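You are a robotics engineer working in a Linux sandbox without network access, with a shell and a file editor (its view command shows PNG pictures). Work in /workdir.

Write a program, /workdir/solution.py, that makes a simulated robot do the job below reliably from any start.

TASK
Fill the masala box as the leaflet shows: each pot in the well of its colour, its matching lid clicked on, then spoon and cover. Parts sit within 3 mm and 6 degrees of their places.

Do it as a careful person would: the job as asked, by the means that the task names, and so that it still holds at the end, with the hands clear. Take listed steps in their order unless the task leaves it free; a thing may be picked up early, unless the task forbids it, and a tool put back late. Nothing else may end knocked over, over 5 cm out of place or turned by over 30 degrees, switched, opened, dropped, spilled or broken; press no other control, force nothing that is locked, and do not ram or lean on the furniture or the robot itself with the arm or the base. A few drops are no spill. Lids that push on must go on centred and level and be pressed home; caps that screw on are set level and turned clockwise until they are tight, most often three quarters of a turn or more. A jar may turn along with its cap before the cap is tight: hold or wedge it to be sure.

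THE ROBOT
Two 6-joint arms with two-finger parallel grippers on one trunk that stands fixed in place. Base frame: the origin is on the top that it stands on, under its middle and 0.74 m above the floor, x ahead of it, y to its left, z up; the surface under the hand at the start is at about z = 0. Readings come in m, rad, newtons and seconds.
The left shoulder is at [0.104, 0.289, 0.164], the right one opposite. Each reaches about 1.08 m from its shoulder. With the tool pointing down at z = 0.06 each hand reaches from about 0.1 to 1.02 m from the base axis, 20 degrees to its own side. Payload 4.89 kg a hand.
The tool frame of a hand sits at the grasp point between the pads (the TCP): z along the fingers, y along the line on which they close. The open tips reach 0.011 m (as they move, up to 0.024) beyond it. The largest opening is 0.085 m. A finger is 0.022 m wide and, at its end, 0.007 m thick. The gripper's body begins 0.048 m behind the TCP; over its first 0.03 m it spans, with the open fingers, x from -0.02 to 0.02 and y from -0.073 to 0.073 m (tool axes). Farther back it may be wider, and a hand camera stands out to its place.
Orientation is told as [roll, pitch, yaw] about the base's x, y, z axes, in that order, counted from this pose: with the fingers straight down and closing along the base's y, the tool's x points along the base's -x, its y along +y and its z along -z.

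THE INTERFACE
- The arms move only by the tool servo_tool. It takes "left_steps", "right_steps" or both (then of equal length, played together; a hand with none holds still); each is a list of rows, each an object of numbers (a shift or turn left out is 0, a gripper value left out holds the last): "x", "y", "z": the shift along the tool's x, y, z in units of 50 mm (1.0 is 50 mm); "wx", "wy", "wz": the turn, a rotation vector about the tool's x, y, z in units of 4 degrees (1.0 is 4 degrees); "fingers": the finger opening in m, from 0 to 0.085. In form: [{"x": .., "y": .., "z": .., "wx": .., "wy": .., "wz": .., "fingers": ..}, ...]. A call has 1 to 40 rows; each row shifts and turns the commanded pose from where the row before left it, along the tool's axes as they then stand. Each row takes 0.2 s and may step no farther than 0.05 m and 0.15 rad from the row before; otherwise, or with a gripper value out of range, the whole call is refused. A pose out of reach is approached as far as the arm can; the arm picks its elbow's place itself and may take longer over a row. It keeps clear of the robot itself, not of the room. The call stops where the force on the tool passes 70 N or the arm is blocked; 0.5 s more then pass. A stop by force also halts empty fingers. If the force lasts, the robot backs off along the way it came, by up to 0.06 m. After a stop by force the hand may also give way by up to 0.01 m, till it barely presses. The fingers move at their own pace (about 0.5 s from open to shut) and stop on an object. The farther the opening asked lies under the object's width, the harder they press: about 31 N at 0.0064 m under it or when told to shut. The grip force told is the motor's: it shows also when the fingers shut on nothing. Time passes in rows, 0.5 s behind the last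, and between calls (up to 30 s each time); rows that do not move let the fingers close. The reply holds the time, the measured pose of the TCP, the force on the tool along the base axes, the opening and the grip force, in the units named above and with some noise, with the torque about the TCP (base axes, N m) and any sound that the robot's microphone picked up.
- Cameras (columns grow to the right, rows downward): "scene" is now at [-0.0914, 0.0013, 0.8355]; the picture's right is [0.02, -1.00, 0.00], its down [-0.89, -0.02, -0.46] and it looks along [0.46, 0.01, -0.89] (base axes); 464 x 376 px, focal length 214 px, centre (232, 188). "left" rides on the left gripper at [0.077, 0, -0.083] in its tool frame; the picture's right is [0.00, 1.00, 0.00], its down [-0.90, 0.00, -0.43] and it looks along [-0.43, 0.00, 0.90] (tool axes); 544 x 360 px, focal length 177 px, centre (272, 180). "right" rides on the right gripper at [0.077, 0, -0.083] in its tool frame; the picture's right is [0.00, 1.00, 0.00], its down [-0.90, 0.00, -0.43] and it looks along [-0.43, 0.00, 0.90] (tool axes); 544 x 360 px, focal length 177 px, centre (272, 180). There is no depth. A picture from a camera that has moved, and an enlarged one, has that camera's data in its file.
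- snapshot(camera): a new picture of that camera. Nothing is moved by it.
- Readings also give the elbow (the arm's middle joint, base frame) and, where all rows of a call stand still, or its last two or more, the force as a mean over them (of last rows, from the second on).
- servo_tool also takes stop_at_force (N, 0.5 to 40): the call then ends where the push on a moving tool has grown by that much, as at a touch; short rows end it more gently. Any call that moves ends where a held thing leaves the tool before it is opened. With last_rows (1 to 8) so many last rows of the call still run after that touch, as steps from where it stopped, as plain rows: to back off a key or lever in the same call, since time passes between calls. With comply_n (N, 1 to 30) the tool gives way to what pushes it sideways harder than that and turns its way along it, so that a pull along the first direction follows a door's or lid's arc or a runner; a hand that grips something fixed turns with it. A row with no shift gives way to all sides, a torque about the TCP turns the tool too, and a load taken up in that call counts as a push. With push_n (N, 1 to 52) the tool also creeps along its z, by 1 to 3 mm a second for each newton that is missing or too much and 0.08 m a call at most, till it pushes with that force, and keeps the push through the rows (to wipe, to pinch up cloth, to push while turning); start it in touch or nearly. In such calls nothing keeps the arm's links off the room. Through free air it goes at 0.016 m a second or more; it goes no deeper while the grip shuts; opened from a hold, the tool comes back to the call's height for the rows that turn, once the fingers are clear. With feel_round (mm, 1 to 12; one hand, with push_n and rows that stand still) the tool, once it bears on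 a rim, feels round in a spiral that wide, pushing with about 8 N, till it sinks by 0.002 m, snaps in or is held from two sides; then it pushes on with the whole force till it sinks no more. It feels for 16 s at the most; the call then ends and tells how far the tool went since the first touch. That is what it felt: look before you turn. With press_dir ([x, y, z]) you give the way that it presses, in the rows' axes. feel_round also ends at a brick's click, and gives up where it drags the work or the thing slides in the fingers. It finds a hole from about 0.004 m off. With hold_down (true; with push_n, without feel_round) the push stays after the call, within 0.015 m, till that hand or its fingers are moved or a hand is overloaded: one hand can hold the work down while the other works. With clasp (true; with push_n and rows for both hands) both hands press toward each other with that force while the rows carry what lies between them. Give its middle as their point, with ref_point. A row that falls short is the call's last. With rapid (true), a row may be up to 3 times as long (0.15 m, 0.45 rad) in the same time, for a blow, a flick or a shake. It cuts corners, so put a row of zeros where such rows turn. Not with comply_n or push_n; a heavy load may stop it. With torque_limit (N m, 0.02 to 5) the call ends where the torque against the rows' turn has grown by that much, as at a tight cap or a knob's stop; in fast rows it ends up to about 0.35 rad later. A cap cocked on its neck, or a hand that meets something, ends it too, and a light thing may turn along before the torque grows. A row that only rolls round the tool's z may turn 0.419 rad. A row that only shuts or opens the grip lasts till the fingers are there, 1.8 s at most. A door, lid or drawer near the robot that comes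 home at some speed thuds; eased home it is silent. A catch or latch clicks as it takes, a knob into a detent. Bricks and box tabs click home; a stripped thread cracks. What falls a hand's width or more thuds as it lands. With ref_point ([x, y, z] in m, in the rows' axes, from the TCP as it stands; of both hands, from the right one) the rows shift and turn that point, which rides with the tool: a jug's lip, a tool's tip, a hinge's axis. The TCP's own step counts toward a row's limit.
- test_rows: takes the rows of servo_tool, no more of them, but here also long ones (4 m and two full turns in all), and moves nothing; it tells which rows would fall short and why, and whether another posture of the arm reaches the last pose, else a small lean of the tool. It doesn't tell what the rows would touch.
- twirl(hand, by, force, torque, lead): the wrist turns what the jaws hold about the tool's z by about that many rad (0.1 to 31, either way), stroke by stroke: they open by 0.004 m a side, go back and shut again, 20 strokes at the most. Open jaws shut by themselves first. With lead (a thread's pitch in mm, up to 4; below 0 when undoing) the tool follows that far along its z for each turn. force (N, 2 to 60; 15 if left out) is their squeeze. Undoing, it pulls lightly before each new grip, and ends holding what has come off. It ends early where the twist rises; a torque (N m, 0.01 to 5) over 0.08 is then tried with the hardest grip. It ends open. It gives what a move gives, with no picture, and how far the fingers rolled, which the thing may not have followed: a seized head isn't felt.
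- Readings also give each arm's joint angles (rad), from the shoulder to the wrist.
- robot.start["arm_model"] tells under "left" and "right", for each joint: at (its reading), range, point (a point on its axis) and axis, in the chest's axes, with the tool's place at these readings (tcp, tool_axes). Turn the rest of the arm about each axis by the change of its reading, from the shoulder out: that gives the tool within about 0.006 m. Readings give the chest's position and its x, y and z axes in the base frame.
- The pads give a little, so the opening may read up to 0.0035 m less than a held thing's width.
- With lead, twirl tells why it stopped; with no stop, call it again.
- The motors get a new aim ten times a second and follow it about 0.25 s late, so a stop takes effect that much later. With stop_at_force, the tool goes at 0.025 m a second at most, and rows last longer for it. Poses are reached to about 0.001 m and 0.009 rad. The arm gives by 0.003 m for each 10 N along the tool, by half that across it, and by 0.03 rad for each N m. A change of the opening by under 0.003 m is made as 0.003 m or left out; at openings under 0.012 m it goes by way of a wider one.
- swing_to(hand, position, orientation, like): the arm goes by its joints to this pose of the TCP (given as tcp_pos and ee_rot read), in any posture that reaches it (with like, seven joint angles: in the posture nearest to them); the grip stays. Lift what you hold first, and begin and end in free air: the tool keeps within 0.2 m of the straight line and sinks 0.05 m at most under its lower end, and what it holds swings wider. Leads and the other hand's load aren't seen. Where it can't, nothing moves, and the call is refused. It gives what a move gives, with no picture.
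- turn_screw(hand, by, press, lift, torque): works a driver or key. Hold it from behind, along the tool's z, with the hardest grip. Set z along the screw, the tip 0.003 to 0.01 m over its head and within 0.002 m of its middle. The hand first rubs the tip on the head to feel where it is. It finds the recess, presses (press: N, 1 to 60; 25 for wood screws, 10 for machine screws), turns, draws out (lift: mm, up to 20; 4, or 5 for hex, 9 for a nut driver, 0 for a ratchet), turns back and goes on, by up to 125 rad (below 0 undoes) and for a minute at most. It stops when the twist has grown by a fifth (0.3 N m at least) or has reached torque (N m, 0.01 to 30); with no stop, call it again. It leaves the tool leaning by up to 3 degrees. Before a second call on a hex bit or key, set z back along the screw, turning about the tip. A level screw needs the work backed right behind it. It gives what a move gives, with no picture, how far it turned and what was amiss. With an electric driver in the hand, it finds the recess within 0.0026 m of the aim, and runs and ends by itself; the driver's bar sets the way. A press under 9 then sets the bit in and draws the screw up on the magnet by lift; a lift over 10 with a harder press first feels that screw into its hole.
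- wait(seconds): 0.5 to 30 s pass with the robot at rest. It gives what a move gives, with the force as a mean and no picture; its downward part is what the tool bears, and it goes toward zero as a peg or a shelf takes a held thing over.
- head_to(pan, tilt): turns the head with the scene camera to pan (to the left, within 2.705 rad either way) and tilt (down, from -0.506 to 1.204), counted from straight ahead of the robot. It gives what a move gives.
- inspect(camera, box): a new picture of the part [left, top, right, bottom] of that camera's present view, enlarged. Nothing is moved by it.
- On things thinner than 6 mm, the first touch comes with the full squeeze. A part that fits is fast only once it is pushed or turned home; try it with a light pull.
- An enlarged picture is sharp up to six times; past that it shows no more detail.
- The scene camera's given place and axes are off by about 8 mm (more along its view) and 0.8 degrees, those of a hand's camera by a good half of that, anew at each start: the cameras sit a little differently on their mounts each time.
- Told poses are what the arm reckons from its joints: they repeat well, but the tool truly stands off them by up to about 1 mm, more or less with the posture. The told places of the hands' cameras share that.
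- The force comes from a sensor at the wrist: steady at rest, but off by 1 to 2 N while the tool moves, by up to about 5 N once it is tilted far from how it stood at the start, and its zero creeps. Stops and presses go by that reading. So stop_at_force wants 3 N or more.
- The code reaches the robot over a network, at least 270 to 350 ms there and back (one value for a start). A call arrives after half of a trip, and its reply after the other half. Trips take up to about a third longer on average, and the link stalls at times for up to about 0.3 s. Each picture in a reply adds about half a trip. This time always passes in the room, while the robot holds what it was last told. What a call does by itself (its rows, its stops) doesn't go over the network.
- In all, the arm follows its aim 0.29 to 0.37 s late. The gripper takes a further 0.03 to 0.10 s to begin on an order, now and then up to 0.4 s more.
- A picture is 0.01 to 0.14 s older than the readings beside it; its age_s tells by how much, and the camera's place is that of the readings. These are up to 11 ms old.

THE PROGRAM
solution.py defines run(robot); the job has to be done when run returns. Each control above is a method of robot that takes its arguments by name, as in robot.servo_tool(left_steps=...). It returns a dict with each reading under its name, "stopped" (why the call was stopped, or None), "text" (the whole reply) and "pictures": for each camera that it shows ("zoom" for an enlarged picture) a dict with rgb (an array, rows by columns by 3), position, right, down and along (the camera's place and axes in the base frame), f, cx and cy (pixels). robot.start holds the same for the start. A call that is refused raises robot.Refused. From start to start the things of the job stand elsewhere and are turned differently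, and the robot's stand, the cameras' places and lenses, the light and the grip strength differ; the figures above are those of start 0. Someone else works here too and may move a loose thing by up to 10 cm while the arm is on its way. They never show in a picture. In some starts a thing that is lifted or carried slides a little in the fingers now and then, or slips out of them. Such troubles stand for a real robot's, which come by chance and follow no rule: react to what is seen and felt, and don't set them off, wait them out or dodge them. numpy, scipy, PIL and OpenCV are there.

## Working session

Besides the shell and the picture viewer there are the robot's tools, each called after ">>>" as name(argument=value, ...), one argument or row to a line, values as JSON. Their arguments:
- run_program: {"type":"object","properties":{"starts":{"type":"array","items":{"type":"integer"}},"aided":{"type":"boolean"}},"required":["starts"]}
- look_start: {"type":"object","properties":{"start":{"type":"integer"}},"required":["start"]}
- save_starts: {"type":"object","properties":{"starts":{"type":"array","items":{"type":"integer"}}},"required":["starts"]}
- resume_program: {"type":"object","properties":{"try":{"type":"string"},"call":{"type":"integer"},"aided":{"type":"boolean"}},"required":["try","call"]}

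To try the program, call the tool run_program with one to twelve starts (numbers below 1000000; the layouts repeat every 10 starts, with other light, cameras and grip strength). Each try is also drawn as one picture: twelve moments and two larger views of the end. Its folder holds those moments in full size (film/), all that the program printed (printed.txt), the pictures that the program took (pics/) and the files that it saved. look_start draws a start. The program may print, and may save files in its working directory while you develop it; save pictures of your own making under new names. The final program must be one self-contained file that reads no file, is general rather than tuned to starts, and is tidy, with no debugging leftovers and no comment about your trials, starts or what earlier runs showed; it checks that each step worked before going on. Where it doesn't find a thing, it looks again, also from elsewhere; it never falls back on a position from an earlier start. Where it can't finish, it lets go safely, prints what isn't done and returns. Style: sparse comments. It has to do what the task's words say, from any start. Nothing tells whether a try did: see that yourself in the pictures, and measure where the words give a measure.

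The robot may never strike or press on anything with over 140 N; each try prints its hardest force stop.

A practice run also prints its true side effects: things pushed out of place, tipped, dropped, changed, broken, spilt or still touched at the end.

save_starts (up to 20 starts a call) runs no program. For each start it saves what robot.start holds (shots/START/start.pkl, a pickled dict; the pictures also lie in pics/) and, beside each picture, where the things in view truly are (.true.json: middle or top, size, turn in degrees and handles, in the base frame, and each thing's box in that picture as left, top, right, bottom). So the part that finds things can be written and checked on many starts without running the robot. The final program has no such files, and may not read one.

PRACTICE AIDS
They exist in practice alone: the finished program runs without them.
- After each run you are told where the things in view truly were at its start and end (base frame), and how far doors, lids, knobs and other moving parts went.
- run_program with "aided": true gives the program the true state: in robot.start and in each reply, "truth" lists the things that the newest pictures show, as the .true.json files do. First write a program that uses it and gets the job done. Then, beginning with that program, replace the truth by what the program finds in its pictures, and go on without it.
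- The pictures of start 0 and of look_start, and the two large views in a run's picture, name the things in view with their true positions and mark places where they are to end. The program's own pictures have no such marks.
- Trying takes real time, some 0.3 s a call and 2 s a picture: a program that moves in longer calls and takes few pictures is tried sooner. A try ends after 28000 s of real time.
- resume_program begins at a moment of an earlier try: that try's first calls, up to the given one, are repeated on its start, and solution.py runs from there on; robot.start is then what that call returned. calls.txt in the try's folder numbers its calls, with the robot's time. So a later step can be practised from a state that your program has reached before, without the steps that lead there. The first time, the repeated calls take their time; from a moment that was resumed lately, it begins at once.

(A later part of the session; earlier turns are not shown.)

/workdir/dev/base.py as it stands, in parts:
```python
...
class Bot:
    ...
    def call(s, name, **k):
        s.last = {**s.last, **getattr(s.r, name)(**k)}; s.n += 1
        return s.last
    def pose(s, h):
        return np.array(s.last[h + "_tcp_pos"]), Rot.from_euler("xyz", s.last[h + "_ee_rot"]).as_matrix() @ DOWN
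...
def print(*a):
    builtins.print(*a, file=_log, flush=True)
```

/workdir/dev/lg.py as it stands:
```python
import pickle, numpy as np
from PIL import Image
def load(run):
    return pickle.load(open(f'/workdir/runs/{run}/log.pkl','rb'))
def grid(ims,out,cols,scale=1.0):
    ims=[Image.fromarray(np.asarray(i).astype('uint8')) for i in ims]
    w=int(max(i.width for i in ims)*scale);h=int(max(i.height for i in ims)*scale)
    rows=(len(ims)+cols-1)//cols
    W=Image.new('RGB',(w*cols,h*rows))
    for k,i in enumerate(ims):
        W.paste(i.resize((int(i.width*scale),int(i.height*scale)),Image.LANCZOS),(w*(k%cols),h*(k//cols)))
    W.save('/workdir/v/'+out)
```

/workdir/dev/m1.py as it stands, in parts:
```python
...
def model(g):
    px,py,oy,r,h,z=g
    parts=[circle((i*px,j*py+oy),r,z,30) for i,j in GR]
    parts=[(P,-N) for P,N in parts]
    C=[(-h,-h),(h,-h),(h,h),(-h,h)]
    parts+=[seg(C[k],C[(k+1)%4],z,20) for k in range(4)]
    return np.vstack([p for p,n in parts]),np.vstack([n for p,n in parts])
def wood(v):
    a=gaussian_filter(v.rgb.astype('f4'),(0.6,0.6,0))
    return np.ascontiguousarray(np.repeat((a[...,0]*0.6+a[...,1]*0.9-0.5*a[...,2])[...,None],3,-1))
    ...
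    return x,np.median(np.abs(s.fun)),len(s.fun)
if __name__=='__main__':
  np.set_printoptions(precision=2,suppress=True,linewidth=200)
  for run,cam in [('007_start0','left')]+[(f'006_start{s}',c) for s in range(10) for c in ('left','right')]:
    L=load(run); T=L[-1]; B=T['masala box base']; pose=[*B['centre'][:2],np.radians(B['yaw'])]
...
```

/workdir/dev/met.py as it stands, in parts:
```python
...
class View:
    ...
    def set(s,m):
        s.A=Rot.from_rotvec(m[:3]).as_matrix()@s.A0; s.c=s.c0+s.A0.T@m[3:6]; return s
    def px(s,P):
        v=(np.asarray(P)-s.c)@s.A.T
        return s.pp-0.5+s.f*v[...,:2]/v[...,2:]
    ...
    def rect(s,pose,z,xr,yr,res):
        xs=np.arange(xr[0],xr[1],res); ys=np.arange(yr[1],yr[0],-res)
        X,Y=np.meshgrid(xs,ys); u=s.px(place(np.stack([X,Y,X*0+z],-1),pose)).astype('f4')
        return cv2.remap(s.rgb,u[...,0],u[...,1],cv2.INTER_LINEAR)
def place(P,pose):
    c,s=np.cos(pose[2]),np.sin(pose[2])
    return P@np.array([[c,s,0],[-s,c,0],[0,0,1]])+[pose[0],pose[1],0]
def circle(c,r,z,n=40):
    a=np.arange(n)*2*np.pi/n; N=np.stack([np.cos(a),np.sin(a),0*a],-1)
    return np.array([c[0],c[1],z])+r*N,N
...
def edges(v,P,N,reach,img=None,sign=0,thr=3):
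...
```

```bash
cd /workdir; R=$(ls -d runs/* | tail -1); echo $R; head -n -24 $R/dev.txt | grep -vE '^[0-9]+ (move)' | cut -c1-220; tail -24 $R/dev.txt | cut -c1-110
```

```text
runs/008_start0
table 0.0 [0.1407, 0.0999, 0.0239] [0.1, 0.4, 1.0] stopped in row 8 (left hand): the force on the tool changed by as much as was asked; the commanded pose now lies on the row's line, as far along as the tool got 11.6
    [0.1407, 0.0999, 0.0239] [0.17, -0.04, 0.82]
table 0.014 [0.1411, 0.0989, 0.0242] [-0.1, -0.1, 0.7] stopped in row 8 (left hand): the force on the tool changed by as much as was asked; the commanded pose now lies on the row's line, as far along as the tool got 20.6
    [0.1411, 0.0988, 0.0242] [0.02, 0.35, 0.57]
table 0.03 [0.1404, 0.0996, 0.0234] [0.1, 0.1, 1.0] stopped in row 8 (left hand): the force on the tool changed by as much as was asked; the commanded pose now lies on the row's line, as far along as the tool got 29.5
    [0.1404, 0.0996, 0.0234] [-0.02, 0.14, 0.92]
table 0.046 [0.1404, 0.1003, 0.0216] [-0.1, 0.1, 1.6] stopped in row 9 (left hand): the force on the tool changed by as much as was asked; the commanded pose now lies on the row's line, as far along as the tool got 38.8
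    [0.1404, 0.1003, 0.0216] [0.09, 0.29, 1.17]
table 0.053 [0.1403, 0.0995, 0.0204] [0.0, 0.3, 1.2] stopped in row 10 (left hand): the force on the tool changed by as much as was asked; the commanded pose now lies on the row's line, as far along as the tool got 47.6
    [0.1403, 0.0995, 0.0205] [0.04, 0.33, 0.87]
table 0.063 [0.1413, 0.0999, 0.0179] [0.1, 0.7, 1.3] stopped in row 11 (left hand): the force on the tool changed by as much as was asked; the commanded pose now lies on the row's line, as far along as the tool got 57.0
    [0.1413, 0.0998, 0.018] [0.07, 0.48, 0.88]
table 0.085 [0.1396, 0.1002, 0.0108] [0.0, -0.2, 1.2] stopped in row 15 (left hand): the force on the tool changed by as much as was asked; the commanded pose now lies on the row's line, as far along as the tool got 66.7
    [0.1396, 0.1003, 0.0108] [0.15, -0.23, 1.23]
block 0.0 [0.3639, -0.0448, 0.0616] [0.2, 0.0, 1.4] stopped in row 9 (left hand): the force on the tool changed by as much as was asked; the commanded pose now lies on the row's line, as far along as the tool got 76.5
    [0.3639, -0.0448, 0.0616] [0.08, 0.23, 1.0]
well 0.0 [0.3311, -0.0122, 0.0615] [0.1, 0.2, 1.8] stopped in row 3 (left hand): the force on the tool changed by as much as was asked; the commanded pose now lies on the row's line, as far along as the tool got 83.6
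    [0.3311, -0.0121, 0.0615] [0.14, 0.21, 1.0]
lid 0.0 [0.3881, 0.174, 0.04] [0.4, -0.4, 0.9] stopped in row 7 (left hand): the force on the tool changed by as much as was asked; the commanded pose now lies on the row's line, as far along as the tool got 92.6
    [0.3881, 0.174, 0.04] [0.24, -0.14, 0.84]
tray 0.0 [0.3494, 0.21, 0.0278] [-0.5, 0.1, 1.2] stopped in row 8 (left hand): the force on the tool changed by as much as was asked; the commanded pose now lies on the row's line, as far along as the tool got 101.2
    [0.3494, 0.21, 0.0278] [-0.23, 0.14, 0.82]
58 move left [0.3437 0.027  0.1041] err mm [ 1.1 -0.2  0.3] rot [0.002 0.001 0.003] F [0.0, 0.5, -0.2] gap 0.0
   still [0.9 0.  0.1] [-0.001  0.002  0.005]
   still [0.9 0.  0.1] [-0.001  0.002  0.005]
61 move left [0.3437 0.027  0.1041] err mm [-0.3 -0.2 -0.1] rot [-0.001  0.002 -0.004] F [0.3, -0.1, 0.3] gap 
62 move left [0.3437 0.027  0.1041] err mm [-0.3 -0.2  0. ] rot [-0.001  0.002 -0.004] F [0.1, 0.0, -0.3] gap 
   down [  0.5   0.4 -30.1] [-0.    -0.009  0.005]
64 move left [0.3613 0.0913 0.1607] err mm [ 0.2 -0.4  0. ] rot [ 0.001  0.007 -0.002] F [0.3, -0.3, -0.2] gap
   still [ 0.2 -0.6 -0.2] [ 0.003  0.007 -0.003]
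   still [ 0.2 -0.6 -0.1] [ 0.003  0.007 -0.003]
67 move left [0.3613 0.0913 0.1607] err mm [-0.   0.2  0. ] rot [ 0.002 -0.002  0.006] F [-0.3, -0.3, -0.2] ga
68 move left [0.3613 0.0913 0.1607] err mm [-0.1 -0.5  0.5] rot [-0.005 -0.002 -0.002] F [-0.1, 0.5, 1.0] gap 
   down [ -0.3   0.1 -30. ] [ 0.006 -0.001 -0.002]
70 move left [0.3344 0.0935 0.1816] err mm [0.8 0.4 0.7] rot [-0.002 -0.004  0.003] F [0.4, -0.1, -0.3] gap 0.
   still [0.7 0.4 0.5] [-0.001 -0.003  0.004]
   still [0.7 0.4 0.5] [-0.001 -0.003  0.004]
73 move left [0.3344 0.0935 0.1816] err mm [ 0.   0.2 -0.3] rot [-0.002  0.003 -0.004] F [0.2, 0.2, 0.4] gap 0
74 move left [0.3344 0.0935 0.1816] err mm [-0.1  0.2 -0.3] rot [-0.002  0.003  0.005] F [0.7, 0.4, 0.3] gap 0
   down [ -0.1  -0.3 -29.2] [-0.002 -0.005 -0.004]
76 move left [0.3657 0.0034 0.173 ] err mm [ 0.4 -0.1 -0.8] rot [ 0.007  0.003 -0.   ] F [-0.3, 0.3, 0.0] gap 
   still [ 0.3  0.1 -0.7] [0.005 0.002 0.001]
   still [ 0.3  0.1 -0.7] [0.005 0.002 0.001]
79 move left [0.3657 0.0034 0.173 ] err mm [ 0.5 -0.2  0.1] rot [-0.005  0.002 -0.001] F [-0.4, -0.1, 0.3] gap
80 move left [0.3657 0.0034 0.173 ] err mm [-0.5  0.   0.2] rot [ 0.005  0.002 -0.   ] F [0.0, -0.2, 0.0] gap 
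   down [  0.3  -0.1 -30.7] [-0.003 -0.007  0.001]
```

```bash
cd /workdir; cat > dev/e5.py <<'EOF'

def run(robot):
    b = Bot(robot)
    rng = np.random.default_rng(0)
    p, R = b.pose("left")
    def step(rows):
        nonlocal p, R
        r = b.call("servo_tool", left_steps=[dict(zip(["x", "y", "z", "wx", "wy", "wz"], map(float, np.r_[t / 0.05, np.degrees(w) / 4]))) for t, w in rows])
        for t, w in rows:
            p = p + R @ t; R = R @ Rot.from_rotvec(w).as_matrix()
        q, Q = b.pose("left")
        print(np.round(sum(t for t, w in rows) * 1e3, 1), np.round((q - p) * 1e3, 1), np.round(Rot.from_matrix(Q @ R.T).as_rotvec() * 1e3), "q", np.round(q * 1e3, 1), r["left_ee_rot"])
    for k in range(10):
        step([(rng.uniform(-0.01, 0.01, 3), rng.uniform(-0.03, 0.03, 3)) for i in range(3)])
    for k in range(8):
        step([(np.array([0.0003, 0, 0]), np.zeros(3))])
    for k in range(6):
        step([(np.zeros(3), np.array([0, 0, 0.003]))])
    for k in range(6):
        step([(np.array([0, 0, 0.003 * (-1) ** k]), np.zeros(3))] * 5)
EOF
cat dev/base.py dev/e5.py > solution.py
```

```text
(no output)
```

>>> run_program(
  starts=[0],
)

```text
start 0: the program ran to its end; ended at 47 s after 30 calls; force stops 0; side effects: none; picture: runs/009_start0/film.png
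truly, at the start (base frame, m): masala box base middle [0.331, -0.008, 0.022], turned -178.0 degrees; turmeric pot middle [0.459, 0.329, 0.027], turned -90.0 degrees; chilli pot middle [0.388, 0.407, 0.027], turned -90.0 degrees; fenugreek pot middle [0.459, 0.173, 0.027], turned -90.0 degrees; cumin pot middle [0.388, 0.251, 0.027], turned -90.0 degrees; mustard pot middle [0.459, 0.407, 0.027], turned -90.0 degrees; salt pot middle [0.388, 0.329, 0.027], turned -90.0 degrees; rock salt pot middle [0.459, 0.251, 0.027], turned -90.0 degrees; wooden spice spoon middle [0.282, 0.407, 0.011], turned 0.0 degrees; masala box cover middle [0.354, -0.297, 0.042], turned -90.0 degrees; yellow spice lid middle [0.247, 0.251, 0.01], turned 90.0 degrees; red spice lid middle [0.318, 0.173, 0.01], turned 90.0 degrees; green spice lid middle [0.388, 0.173, 0.01], turned 90.0 degrees; black spice lid middle [0.318, 0.251, 0.01], turned 90.0 degrees; white spice lid middle [0.249, 0.163, 0.01], turned -84.0 degrees; pink spice lid middle [0.284, 0.337, 0.01], turned -117.0 degrees
truly, at the end (base frame, m): masala box base middle [0.331, -0.008, 0.022], turned -178.0 degrees; turmeric pot middle [0.459, 0.329, 0.027], turned -90.0 degrees; chilli pot middle [0.388, 0.407, 0.027], turned -90.0 degrees; fenugreek pot middle [0.459, 0.173, 0.027], turned -90.0 degrees; cumin pot middle [0.388, 0.251, 0.027], turned -90.0 degrees; mustard pot middle [0.459, 0.407, 0.027], turned -90.0 degrees; salt pot middle [0.388, 0.329, 0.027], turned -90.0 degrees; rock salt pot middle [0.459, 0.251, 0.027], turned -90.0 degrees; wooden spice spoon middle [0.282, 0.407, 0.011], turned 0.0 degrees; masala box cover middle [0.354, -0.297, 0.042], turned -90.0 degrees; yellow spice lid middle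 [0.247, 0.251, 0.01], turned 90.0 degrees; red spice lid middle [0.318, 0.173, 0.01], turned 90.0 degrees; green spice lid middle [0.388, 0.173, 0.01], turned 90.0 degrees; black spice lid middle [0.318, 0.251, 0.01], turned 90.0 degrees; white spice lid middle [0.249, 0.163, 0.01], turned -84.0 degrees; pink spice lid middle [0.284, 0.337, 0.01], turned -117.0 degrees
```

```bash
cd /workdir; R=$(ls -d runs/* | tail -1); echo $R; cat $R/dev.txt
```

```text
runs/009_start0
[12.  -9.3 -3.7] [ 0.   0.5 -0.3] [ 1. -0.  0.] q [491.2 420.6 268.4] [0.024, 0.059, 0.004]
[ 2.1 -6.1 -6.8] [ 0.2 -0.3 -0.1] [4. 3. 2.] q [489.7 413.9 275.5] [0.007, 0.086, 0.0]
[-6.7 11.2 12.3] [-0.  -0.  -0.1] [-3.  4. -4.] q [495.3 425.3 262.7] [0.003, 0.097, 0.023]
[-11.2  -4.2 -11.9] [0.1 0.  0.1] [-2.  0.  1.] q [507.6 421.8 273.8] [0.005, 0.073, 0.019]
[ 6.1 13.   9.4] [-0.   0.3  0.3] [3. 4. 2.] q [500.6 435.2 265.2] [-0.016, 0.063, -0.04]
[ 7.6 27.3 -6.6] [0.  0.  0.3] [0. 1. 1.] q [494.8 462.5 271.1] [-0.065, 0.082, -0.079]
[-7.1  3.5 20.2] [-0.3  0.2  0.2] [-4.  2.  0.] q [499.8 465.2 250. ] [-0.012, 0.105, -0.01]
[ 23.1  -6.9 -10.7] [-0.   0.1  0.1] [ 4. -5.  0.] q [478.1 458.6 263.2] [0.011, 0.143, 0.002]
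[ -2.8  -2.  -10.3] [-0.4 -0.  -0. ] [-0.  4. -3.] q [481.8 456.5 273. ] [0.0, 0.126, -0.03]
[15.  16.   5.8] [-0.1 -0.1  0.3] [-2. -2.  1.] q [467.  472.9 269. ] [-0.049, 0.12, -0.045]
[0.3 0.  0. ] [ 0.2 -0.1  0.2] [-2. -2.  1.] q [467.  472.9 269. ] [-0.049, 0.12, -0.045]
[0.3 0.  0. ] [ 0.5 -0.1  0.2] [-2. -2.  1.] q [467.  472.9 269. ] [-0.049, 0.12, -0.045]
[0.3 0.  0. ] [-0.3 -0.2  0.2] [-2. -2.  1.] q [465.9 472.8 269. ] [-0.049, 0.12, -0.045]
[0.3 0.  0. ] [ 0.  -0.3  0.1] [-2. -2.  1.] q [465.9 472.8 269. ] [-0.049, 0.12, -0.045]
[0.3 0.  0. ] [ 0.3 -0.3  0.1] [-2. -2.  1.] q [465.9 472.8 269. ] [-0.049, 0.12, -0.045]
[0.3 0.  0. ] [-0.4 -0.3  0.2] [-2. -2.  1.] q [464.9 472.8 269.2] [-0.049, 0.12, -0.045]
[0.3 0.  0. ] [-0.1 -0.3  0.1] [-2. -2.  1.] q [464.9 472.8 269.1] [-0.049, 0.12, -0.045]
[0.3 0.  0. ] [ 0.2 -0.3  0.1] [-2. -2.  1.] q [464.9 472.8 269.1] [-0.049, 0.12, -0.045]
[0. 0. 0.] [ 0.2 -0.3  0.1] [-1. -2.  4.] q [464.9 472.8 269.1] [-0.049, 0.12, -0.045]
[0. 0. 0.] [ 0.2 -0.3  0.1] [-1. -1. -4.] q [464.9 472.8 269.1] [-0.049, 0.121, -0.055]
[0. 0. 0.] [ 0.2 -0.3  0.1] [-0. -0. -1.] q [464.9 472.8 269.1] [-0.049, 0.121, -0.055]
[0. 0. 0.] [ 0.2 -0.3  0.1] [-0. -0.  2.] q [464.9 472.8 269.1] [-0.049, 0.121, -0.055]
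[0. 0. 0.] [ 0.2 -0.3  0.1] [ 0. -1. -3.] q [464.9 472.8 269.1] [-0.049, 0.12, -0.063]
[0. 0. 0.] [ 0.2 -0.3  0.1] [ 1. -1.  0.] q [464.9 472.8 269.1] [-0.049, 0.12, -0.063]
[ 0.  0. 15.] [ 0.4  0.4 -0.4] [ 1. -1.  0.] q [463.2 472.9 253.8] [-0.049, 0.12, -0.063]
[  0.   0. -15.] [-0.4 -0.3  0.1] [ 1. -1.  0.] q [464.3 472.8 269.1] [-0.049, 0.12, -0.063]
[ 0.  0. 15.] [ 0.3  0.3 -0.1] [ 1. -1.  0.] q [463.1 472.8 254.1] [-0.049, 0.12, -0.063]
[  0.   0. -15.] [-0.6 -0.3  0.1] [ 1. -1.  0.] q [464.1 472.8 269.1] [-0.049, 0.12, -0.063]
[ 0.  0. 15.] [0.1 0.3 0.1] [ 1. -1.  0.] q [462.9 472.8 254.3] [-0.049, 0.12, -0.063]
[  0.   0. -15.] [ 0.2 -0.2 -0.2] [ 1. -1.  0.] q [464.9 472.9 268.8] [-0.049, 0.12, -0.063]
```

```bash
cd /workdir
cd dev; cat > m2.py <<'EOF'
from lg import *; from met import *; from m1 import model, wood
def calib(pics,pose):
    V=[View(p) for p in pics]; I=[wood(v) for v in V]; g=[0.066,0.066,0.004,0.0238,0.103,0.038]
    x=np.r_[np.zeros(6),pose]; P,N=model(g)
    for reach in (0.007,0.004,0.002,0.001,0.001):
        E=[edges(v.set(x[:6]),place(P,x[6:9]),place(N,[0,0,x[8]]),reach,im,-1,6) for v,im in zip(V,I)]
        def res(z):
            return np.concatenate([((v.set(z[:6]).px(place(P,z[6:9]))-q)*n).sum(1)[ok] for v,(q,n,ok) in zip(V,E)]+[np.full(20,(z[8]-pose[2])*20)])
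        x=least_squares(res,x,loss='cauchy',f_scale=max(0.3,reach*300),x_scale=1e-3).x
    return x
def gridim(im,xr,yr,res,step=0.005):
    im=im.copy()
    for k in np.arange(np.ceil(xr[0]/step),xr[1]/step):
        p=int(round((k*step-xr[0])/res)); im[:,p:p+1]=(im[:,p:p+1]*0.5+np.array((255,0,0) if k==0 else (0,255,255) if k%2==0 else (0,90,255))*0.5)
    for k in np.arange(np.ceil(yr[0]/step),yr[1]/step):
        p=int(round((yr[1]-k*step)/res)); im[p:p+1]=(im[p:p+1]*0.5+np.array((255,0,0) if k==0 else (0,255,255) if k%2==0 else (0,90,255))*0.5)
    return im
L=load('007_start0'); T=L[-1]; L=L[:-1]; B=T['masala box base']; pose=[*B['centre'][:2],np.radians(B['yaw'])]
g=lambda t:[e['pic'] for e in L if e['tag']==t]
x=calib(g('box')+g('boxz'),pose); m=x[:6]
L6=load('006_start0')[:-1]; mr=calib([e['pic'] for e in L6 if e['tag']=='box' and e['cam']=='right'],pose)[:6]
if __name__=='__main__':
    print(x,mr)
    ims=[]
    for p in g('slot')[1:3]:
        xr,yr=(-0.035,0.105),(-0.09,-0.035); ims.append(gridim(View(p,m).rect(x[6:],0.043,xr,yr,0.00016),xr,yr,0.00016))
    for p in g('spoon')[:2]:
        for z in (0.018,0.012):
            xr,yr=(-0.07,0.07),(-0.025,0.025); ims.append(gridim(View(p,m).rect([0.282,0.407,0],z,xr,yr,0.00016),xr,yr,0.00016))
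    grid(ims,'a.png',2)
EOF
python3 m2.py
```

```text
[-5.09840924e-03 -5.64976325e-03  1.05195544e-02  7.07901456e-04
 -1.93195292e-03 -3.98927028e-03  3.31218393e-01 -9.19052170e-03
 -3.10538608e+00] [ 0.00656302 -0.0089538   0.00829122  0.0006839  -0.00223094  0.00086754]
```

View /workdir/v/a.png

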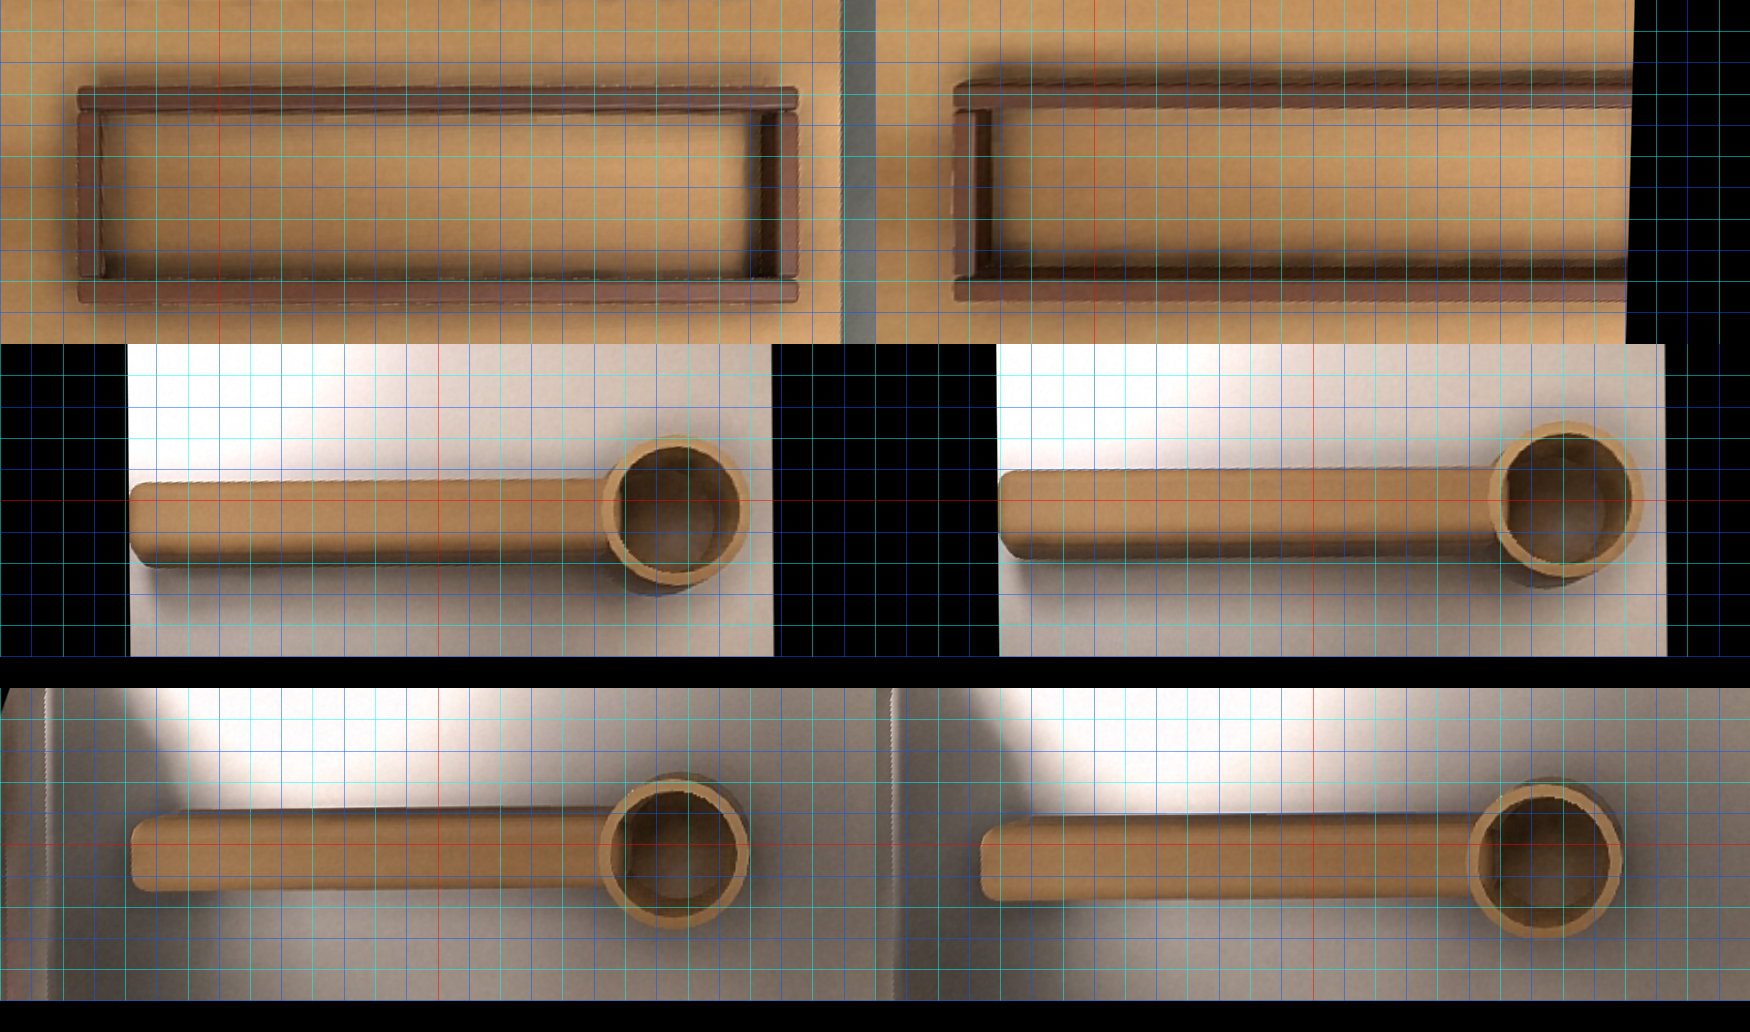

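```bash
cd /workdir/dev; cat > m3.py <<'EOF'
from m2 import *
def draw(v,curves,scale=1.5):
    im=cv2.resize(v.rgb,None,fx=scale,fy=scale,interpolation=cv2.INTER_CUBIC)
    for P,col in curves:
        for u in (v.px(P)+0.5)*scale-0.5: cv2.circle(im,(int(u[0]*8),int(u[1]*8)),8,col,-1,cv2.LINE_AA,3)
    return im
def fitc(V,c,r,z,free,sel=None,reach=(0.002,0.001,0.0006)):
    x=np.array([*c,r,z])
    for re in reach:
        P,N=circle(x[:2],x[2],x[3],90); E=[]
        for v in V:
            q,n,ok=edges(v,P,N,re)
            if sel is not None: d=v.c[:2]-x[:2]; ok&=sel(N[:,:2]@d/np.linalg.norm(d))
            E.append((q,n,ok))
        def res(y):
            z=x.copy(); z[free]=y; P=circle(z[:2],z[2],z[3],90)[0]
            return np.concatenate([((v.px(P)-q)*n).sum(1)[ok] for v,(q,n,ok) in zip(V,E)])
        s=least_squares(res,x[free],loss='cauchy',f_scale=1,x_scale=1e-3); x[free]=s.x
    print(np.round(x*1e3,2),np.round(np.median(np.abs(s.fun)),2)); return x
V=[View(p,m) for p in g('lid')]
l=fitc(V,(0.284,0.3355),0.0262,0.015,[0,1,2,3],lambda c:c<0.2)
V2=[View(p,m) for p in g('pot')]
p=fitc(V2[:1],(0.388,0.3275),0.023,0.05,[0,1,2],lambda c:c<0.2)
ims=[draw(v,[(circle(p[:2],.023,z,36)[0],c) for z,c in[(0.05,(255,0,0)),(0.004,(255,0,0)),(0.026,(0,0,255)),(0.034,(0,255,0))]]+[(circle(p[:2],.0215,.044,36)[0],(255,0,255))]) for v in V2]
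ims+=[draw(v,[(circle(l[:2],r,z,36)[0],c) for r,z,c in[(l[2],l[3],(0,0,255)),(0.0265,0.004,(0,255,0)),(0.025,0.016,(255,255,255))]]) for v in V[1:]]
C=T['masala box cover']; cp=[*C['centre'][:2],np.radians(C['yaw'])]
xr=yr=(-0.135,0.135)
ims+=[gridim(View(g('cover')[1],mr).rect(cp,0.056,xr,yr,0.0005),xr,yr,0.0005,0.01)]
grid(ims,'a.png',2)
K=[View(p,mr) for p in g('knob')]
k=fitc([K[0],K[1],K[3]],(0.354,-0.298),0.015,0.082,[0,1,2,3],None,(0.003,0.002,0.001))
EOF
python3 m3.py
```

```text
[284.47 335.28  26.23  15.35] 0.35
[388.94 327.97  22.68  50.  ] 0.36
[ 354.65 -297.96   14.92   80.68] 0.91
```

View /workdir/v/a.png

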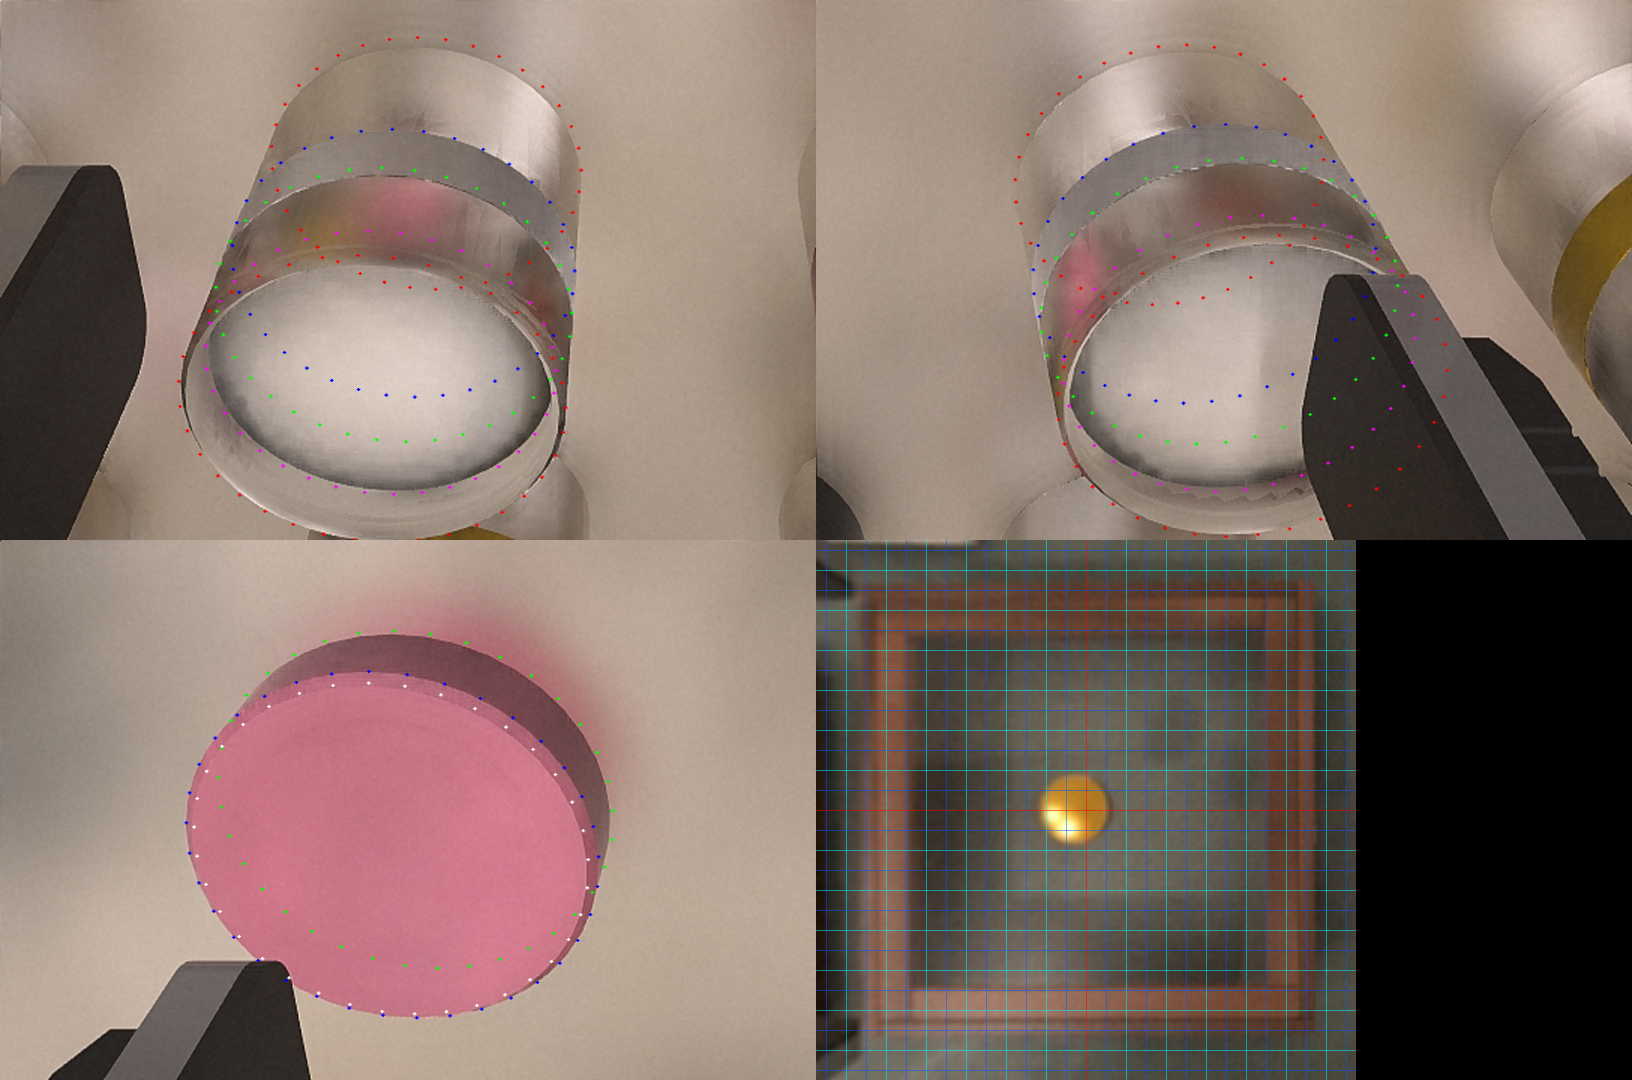

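```bash
cd /workdir
cd dev; cat > c1.py <<'EOF'
from lg import *; from met import *
np.set_printoptions(precision=2,suppress=True,linewidth=200)
def samp(v,P):
    u=v.px(P); H,W=v.rgb.shape[:2]
    if (u<2).any() or (u>[W-3,H-3]).any(): return None
    return np.median(v.rgb[u[:,1].round().astype(int),u[:,0].round().astype(int)].astype(float),0)
def disc(c,r,z): return np.vstack([circle(c,k*r,z,12)[0] for k in(0.3,0.65,1)])
def feat(c): l=np.log(c+8); return np.array([l.mean(),l[0]-l[1],l[2]-l[1]])
out={}
for s in range(10):
    L=load(f'006_start{s}'); T=L[-1]; B=T['masala box base']; pose=[*B['centre'][:2],np.radians(B['yaw'])]
    W=place(np.array([(x,y,0.038) for x in(-.033,.033,-.097,.097) for y in(0.07,0.037,0.004)]+[(x,-.066,.038) for x in(0,.02,.04,.06)]),pose)
    TB=np.array([(x,y,0) for x in(.1,.12,.14) for y in(.1,.12,.14)]+[(x,y,0) for x in(.47,.48) for y in(0,.03,.06)])
    line=[]
    for e in L[:-1]:
        v=View(e['pic']); w=samp(v,W)
        if e['tag'] in('box','tray','s3') and w is not None: line.append(e['cam'][0]+e['tag'][0]+str(w.astype(int)).replace(' ',','))
    print(s,' '.join(line))
    ref=np.mean([feat(samp(View(e['pic']),W)) for e in L[:-1] if e['tag']=='box' and e['cam']=='left' and samp(View(e['pic']),W) is not None],0)
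    for e in L[:-1]:
        if e['tag']!='tray': continue
        v=View(e['pic'])
        for n,t in T.items():
            if 'lid' in n or 'pot' in n or 'spoon' in n:
                c=samp(v,disc(t['centre'],0.011 if 'spoon' not in n else 0.002,t['foot_top_z'][1]-(0.004 if 'pot' in n else 0)))
                if c is not None and v.px(np.array(t['centre']))[1]<205: out.setdefault(n,[]).append(feat(c)-ref)
        c=np.array(T['black spice lid']['centre'])
        out.setdefault('tray',[]).append(feat(samp(v,disc(c+[-.035,-.039,0],0.005,0.004)))-ref)
        t=samp(v,disc(c+[-.15,-.05,0],0.01,0))
        if t is not None: out.setdefault('table',[]).append(feat(t)-ref)
    out.setdefault('wood',[]).append(ref)
for n,a in sorted(out.items(),key=lambda k:k[0].split()[-1]):
    a=np.array(a); print(f'{n:20s}',len(a),np.median(a,0),a.min(0),a.max(0))
EOF
python3 c1.py
```

```text
0 lt[168,125,,80] lb[180,137,,97] lb[167,124,,80] lb[182,135,,86] ss[164,132,,93] rb[177,131,,85] rb[189,141,,89] rb[183,133,,82]
1 lt[145,118,,87] lb[156,129,,99] lb[160,131,,98] lb[150,123,,91] ss[80,80,75] rb[180,148,106] rb[179,143,105] rb[185,149,102]
2 lt[205,157,,92] lb[213,165,104] lb[195,148,,90] lb[209,160,,98] ss[154,118,,77] rb[198,151,,94] rb[186,145,,90] rb[180,135,,77]
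3 lt[116,,83,,48] lb[189,144,,97] lb[156,111,,69] lb[152,109,,66] ss[63,60,39] rb[165,121,,78] rb[146,108,,69] rb[156,113,,68]
4 lt[172,124,,82] lb[161,111,,71] lb[145,,98,,62] lb[155,107,,69] ss[130,,96,,64] rb[173,135,,90] rb[158,122,,80] rb[174,135,,87]
5 lt[160,127,,80] lb[165,131,,81] lb[134,104,,62] lb[150,118,,71] ss[144,109,,68] rb[179,137,,84] rb[167,131,,81] rb[165,131,,79]
6 lt[149,116,,75] lb[179,148,103] lb[184,149,100] lb[163,133,,89] ss[117,,85,,55] rb[183,148,101] rb[173,140,,92] rb[171,136,,89]
7 lt[33,22,19] lb[122,,95,,63] lb[118,,94,,62] lb[128,101,,66] ss[138,108,,72] rb[213,175,115] rb[186,150,101] rb[169,134,,88]
8 lt[157,127,,83] lb[155,130,,89] lb[156,127,,88] lb[160,131,,87] ss[137,110,,75] rb[170,137,,89] rb[188,155,106] rb[191,154,103]
9 lt[147,127,,85] lb[153,125,,85] lb[156,128,,87] lb[166,135,,91] ss[133,106,,71] rb[163,142,101] rb[146,126,,91] rb[153,132,,91]
yellow spice lid     20 [-0.08 -0.02 -0.78] [-0.31 -0.04 -0.94] [ 0.09 -0.   -0.62]
red spice lid        15 [-0.51  0.89  0.27] [-0.62  0.73  0.24] [-0.38  0.93  0.3 ]
green spice lid      16 [-0.47 -0.78 -0.19] [-0.6  -0.8  -0.24] [-0.38 -0.73 -0.15]
black spice lid      20 [-0.79 -0.2   0.36] [-0.97 -0.24  0.34] [-0.63 -0.18  0.4 ]
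white spice lid      13 [ 0.44 -0.2   0.34] [ 0.31 -0.23  0.33] [ 0.56 -0.19  0.37]
pink spice lid       8 [0.04 0.24 0.52] [-0.07  0.22  0.5 ] [0.31 0.26 0.54]
brown spice lid      12 [-0.68  0.08  0.14] [-0.95  0.02  0.04] [-0.08  0.18  0.23]
turmeric pot         17 [-0.58  0.09 -1.51] [-0.75  0.06 -1.6 ] [-0.41  0.11 -1.29]
chilli pot           20 [-0.93  0.89 -0.01] [-1.26  0.86 -0.08] [-0.65  0.94  0.06]
fenugreek pot        7 [-0.74 -0.36 -0.26] [-0.8  -0.38 -0.36] [-0.23 -0.25  0.4 ]
cumin pot            20 [-0.69  0.12 -0.05] [-0.84  0.1  -0.07] [-0.56  0.15 -0.01]
mustard pot          15 [-1.36 -0.1   0.32] [-1.59 -0.22  0.29] [-1.05 -0.03  0.36]
salt pot             20 [ 0.44 -0.2   0.34] [ 0.23 -0.23  0.32] [ 0.56 -0.19  0.38]
rock salt pot        17 [-0.09  0.1   0.31] [-0.24  0.07  0.28] [-0.    0.13  0.34]
wooden spice spoon   20 [-0.07 -0.01  0.05] [-0.31 -0.19  0.01] [0.41 0.05 0.32]
table                10 [-0.44 -0.28  0.31] [-0.53 -0.33  0.3 ] [-0.31 -0.26  0.32]
tray                 20 [ 0.22 -0.17  0.29] [ 0.07 -0.21  0.27] [ 0.36 -0.15  0.33]
wood                 10 [ 4.87  0.22 -0.38] [ 4.6   0.18 -0.46] [ 5.04  0.35 -0.27]
```

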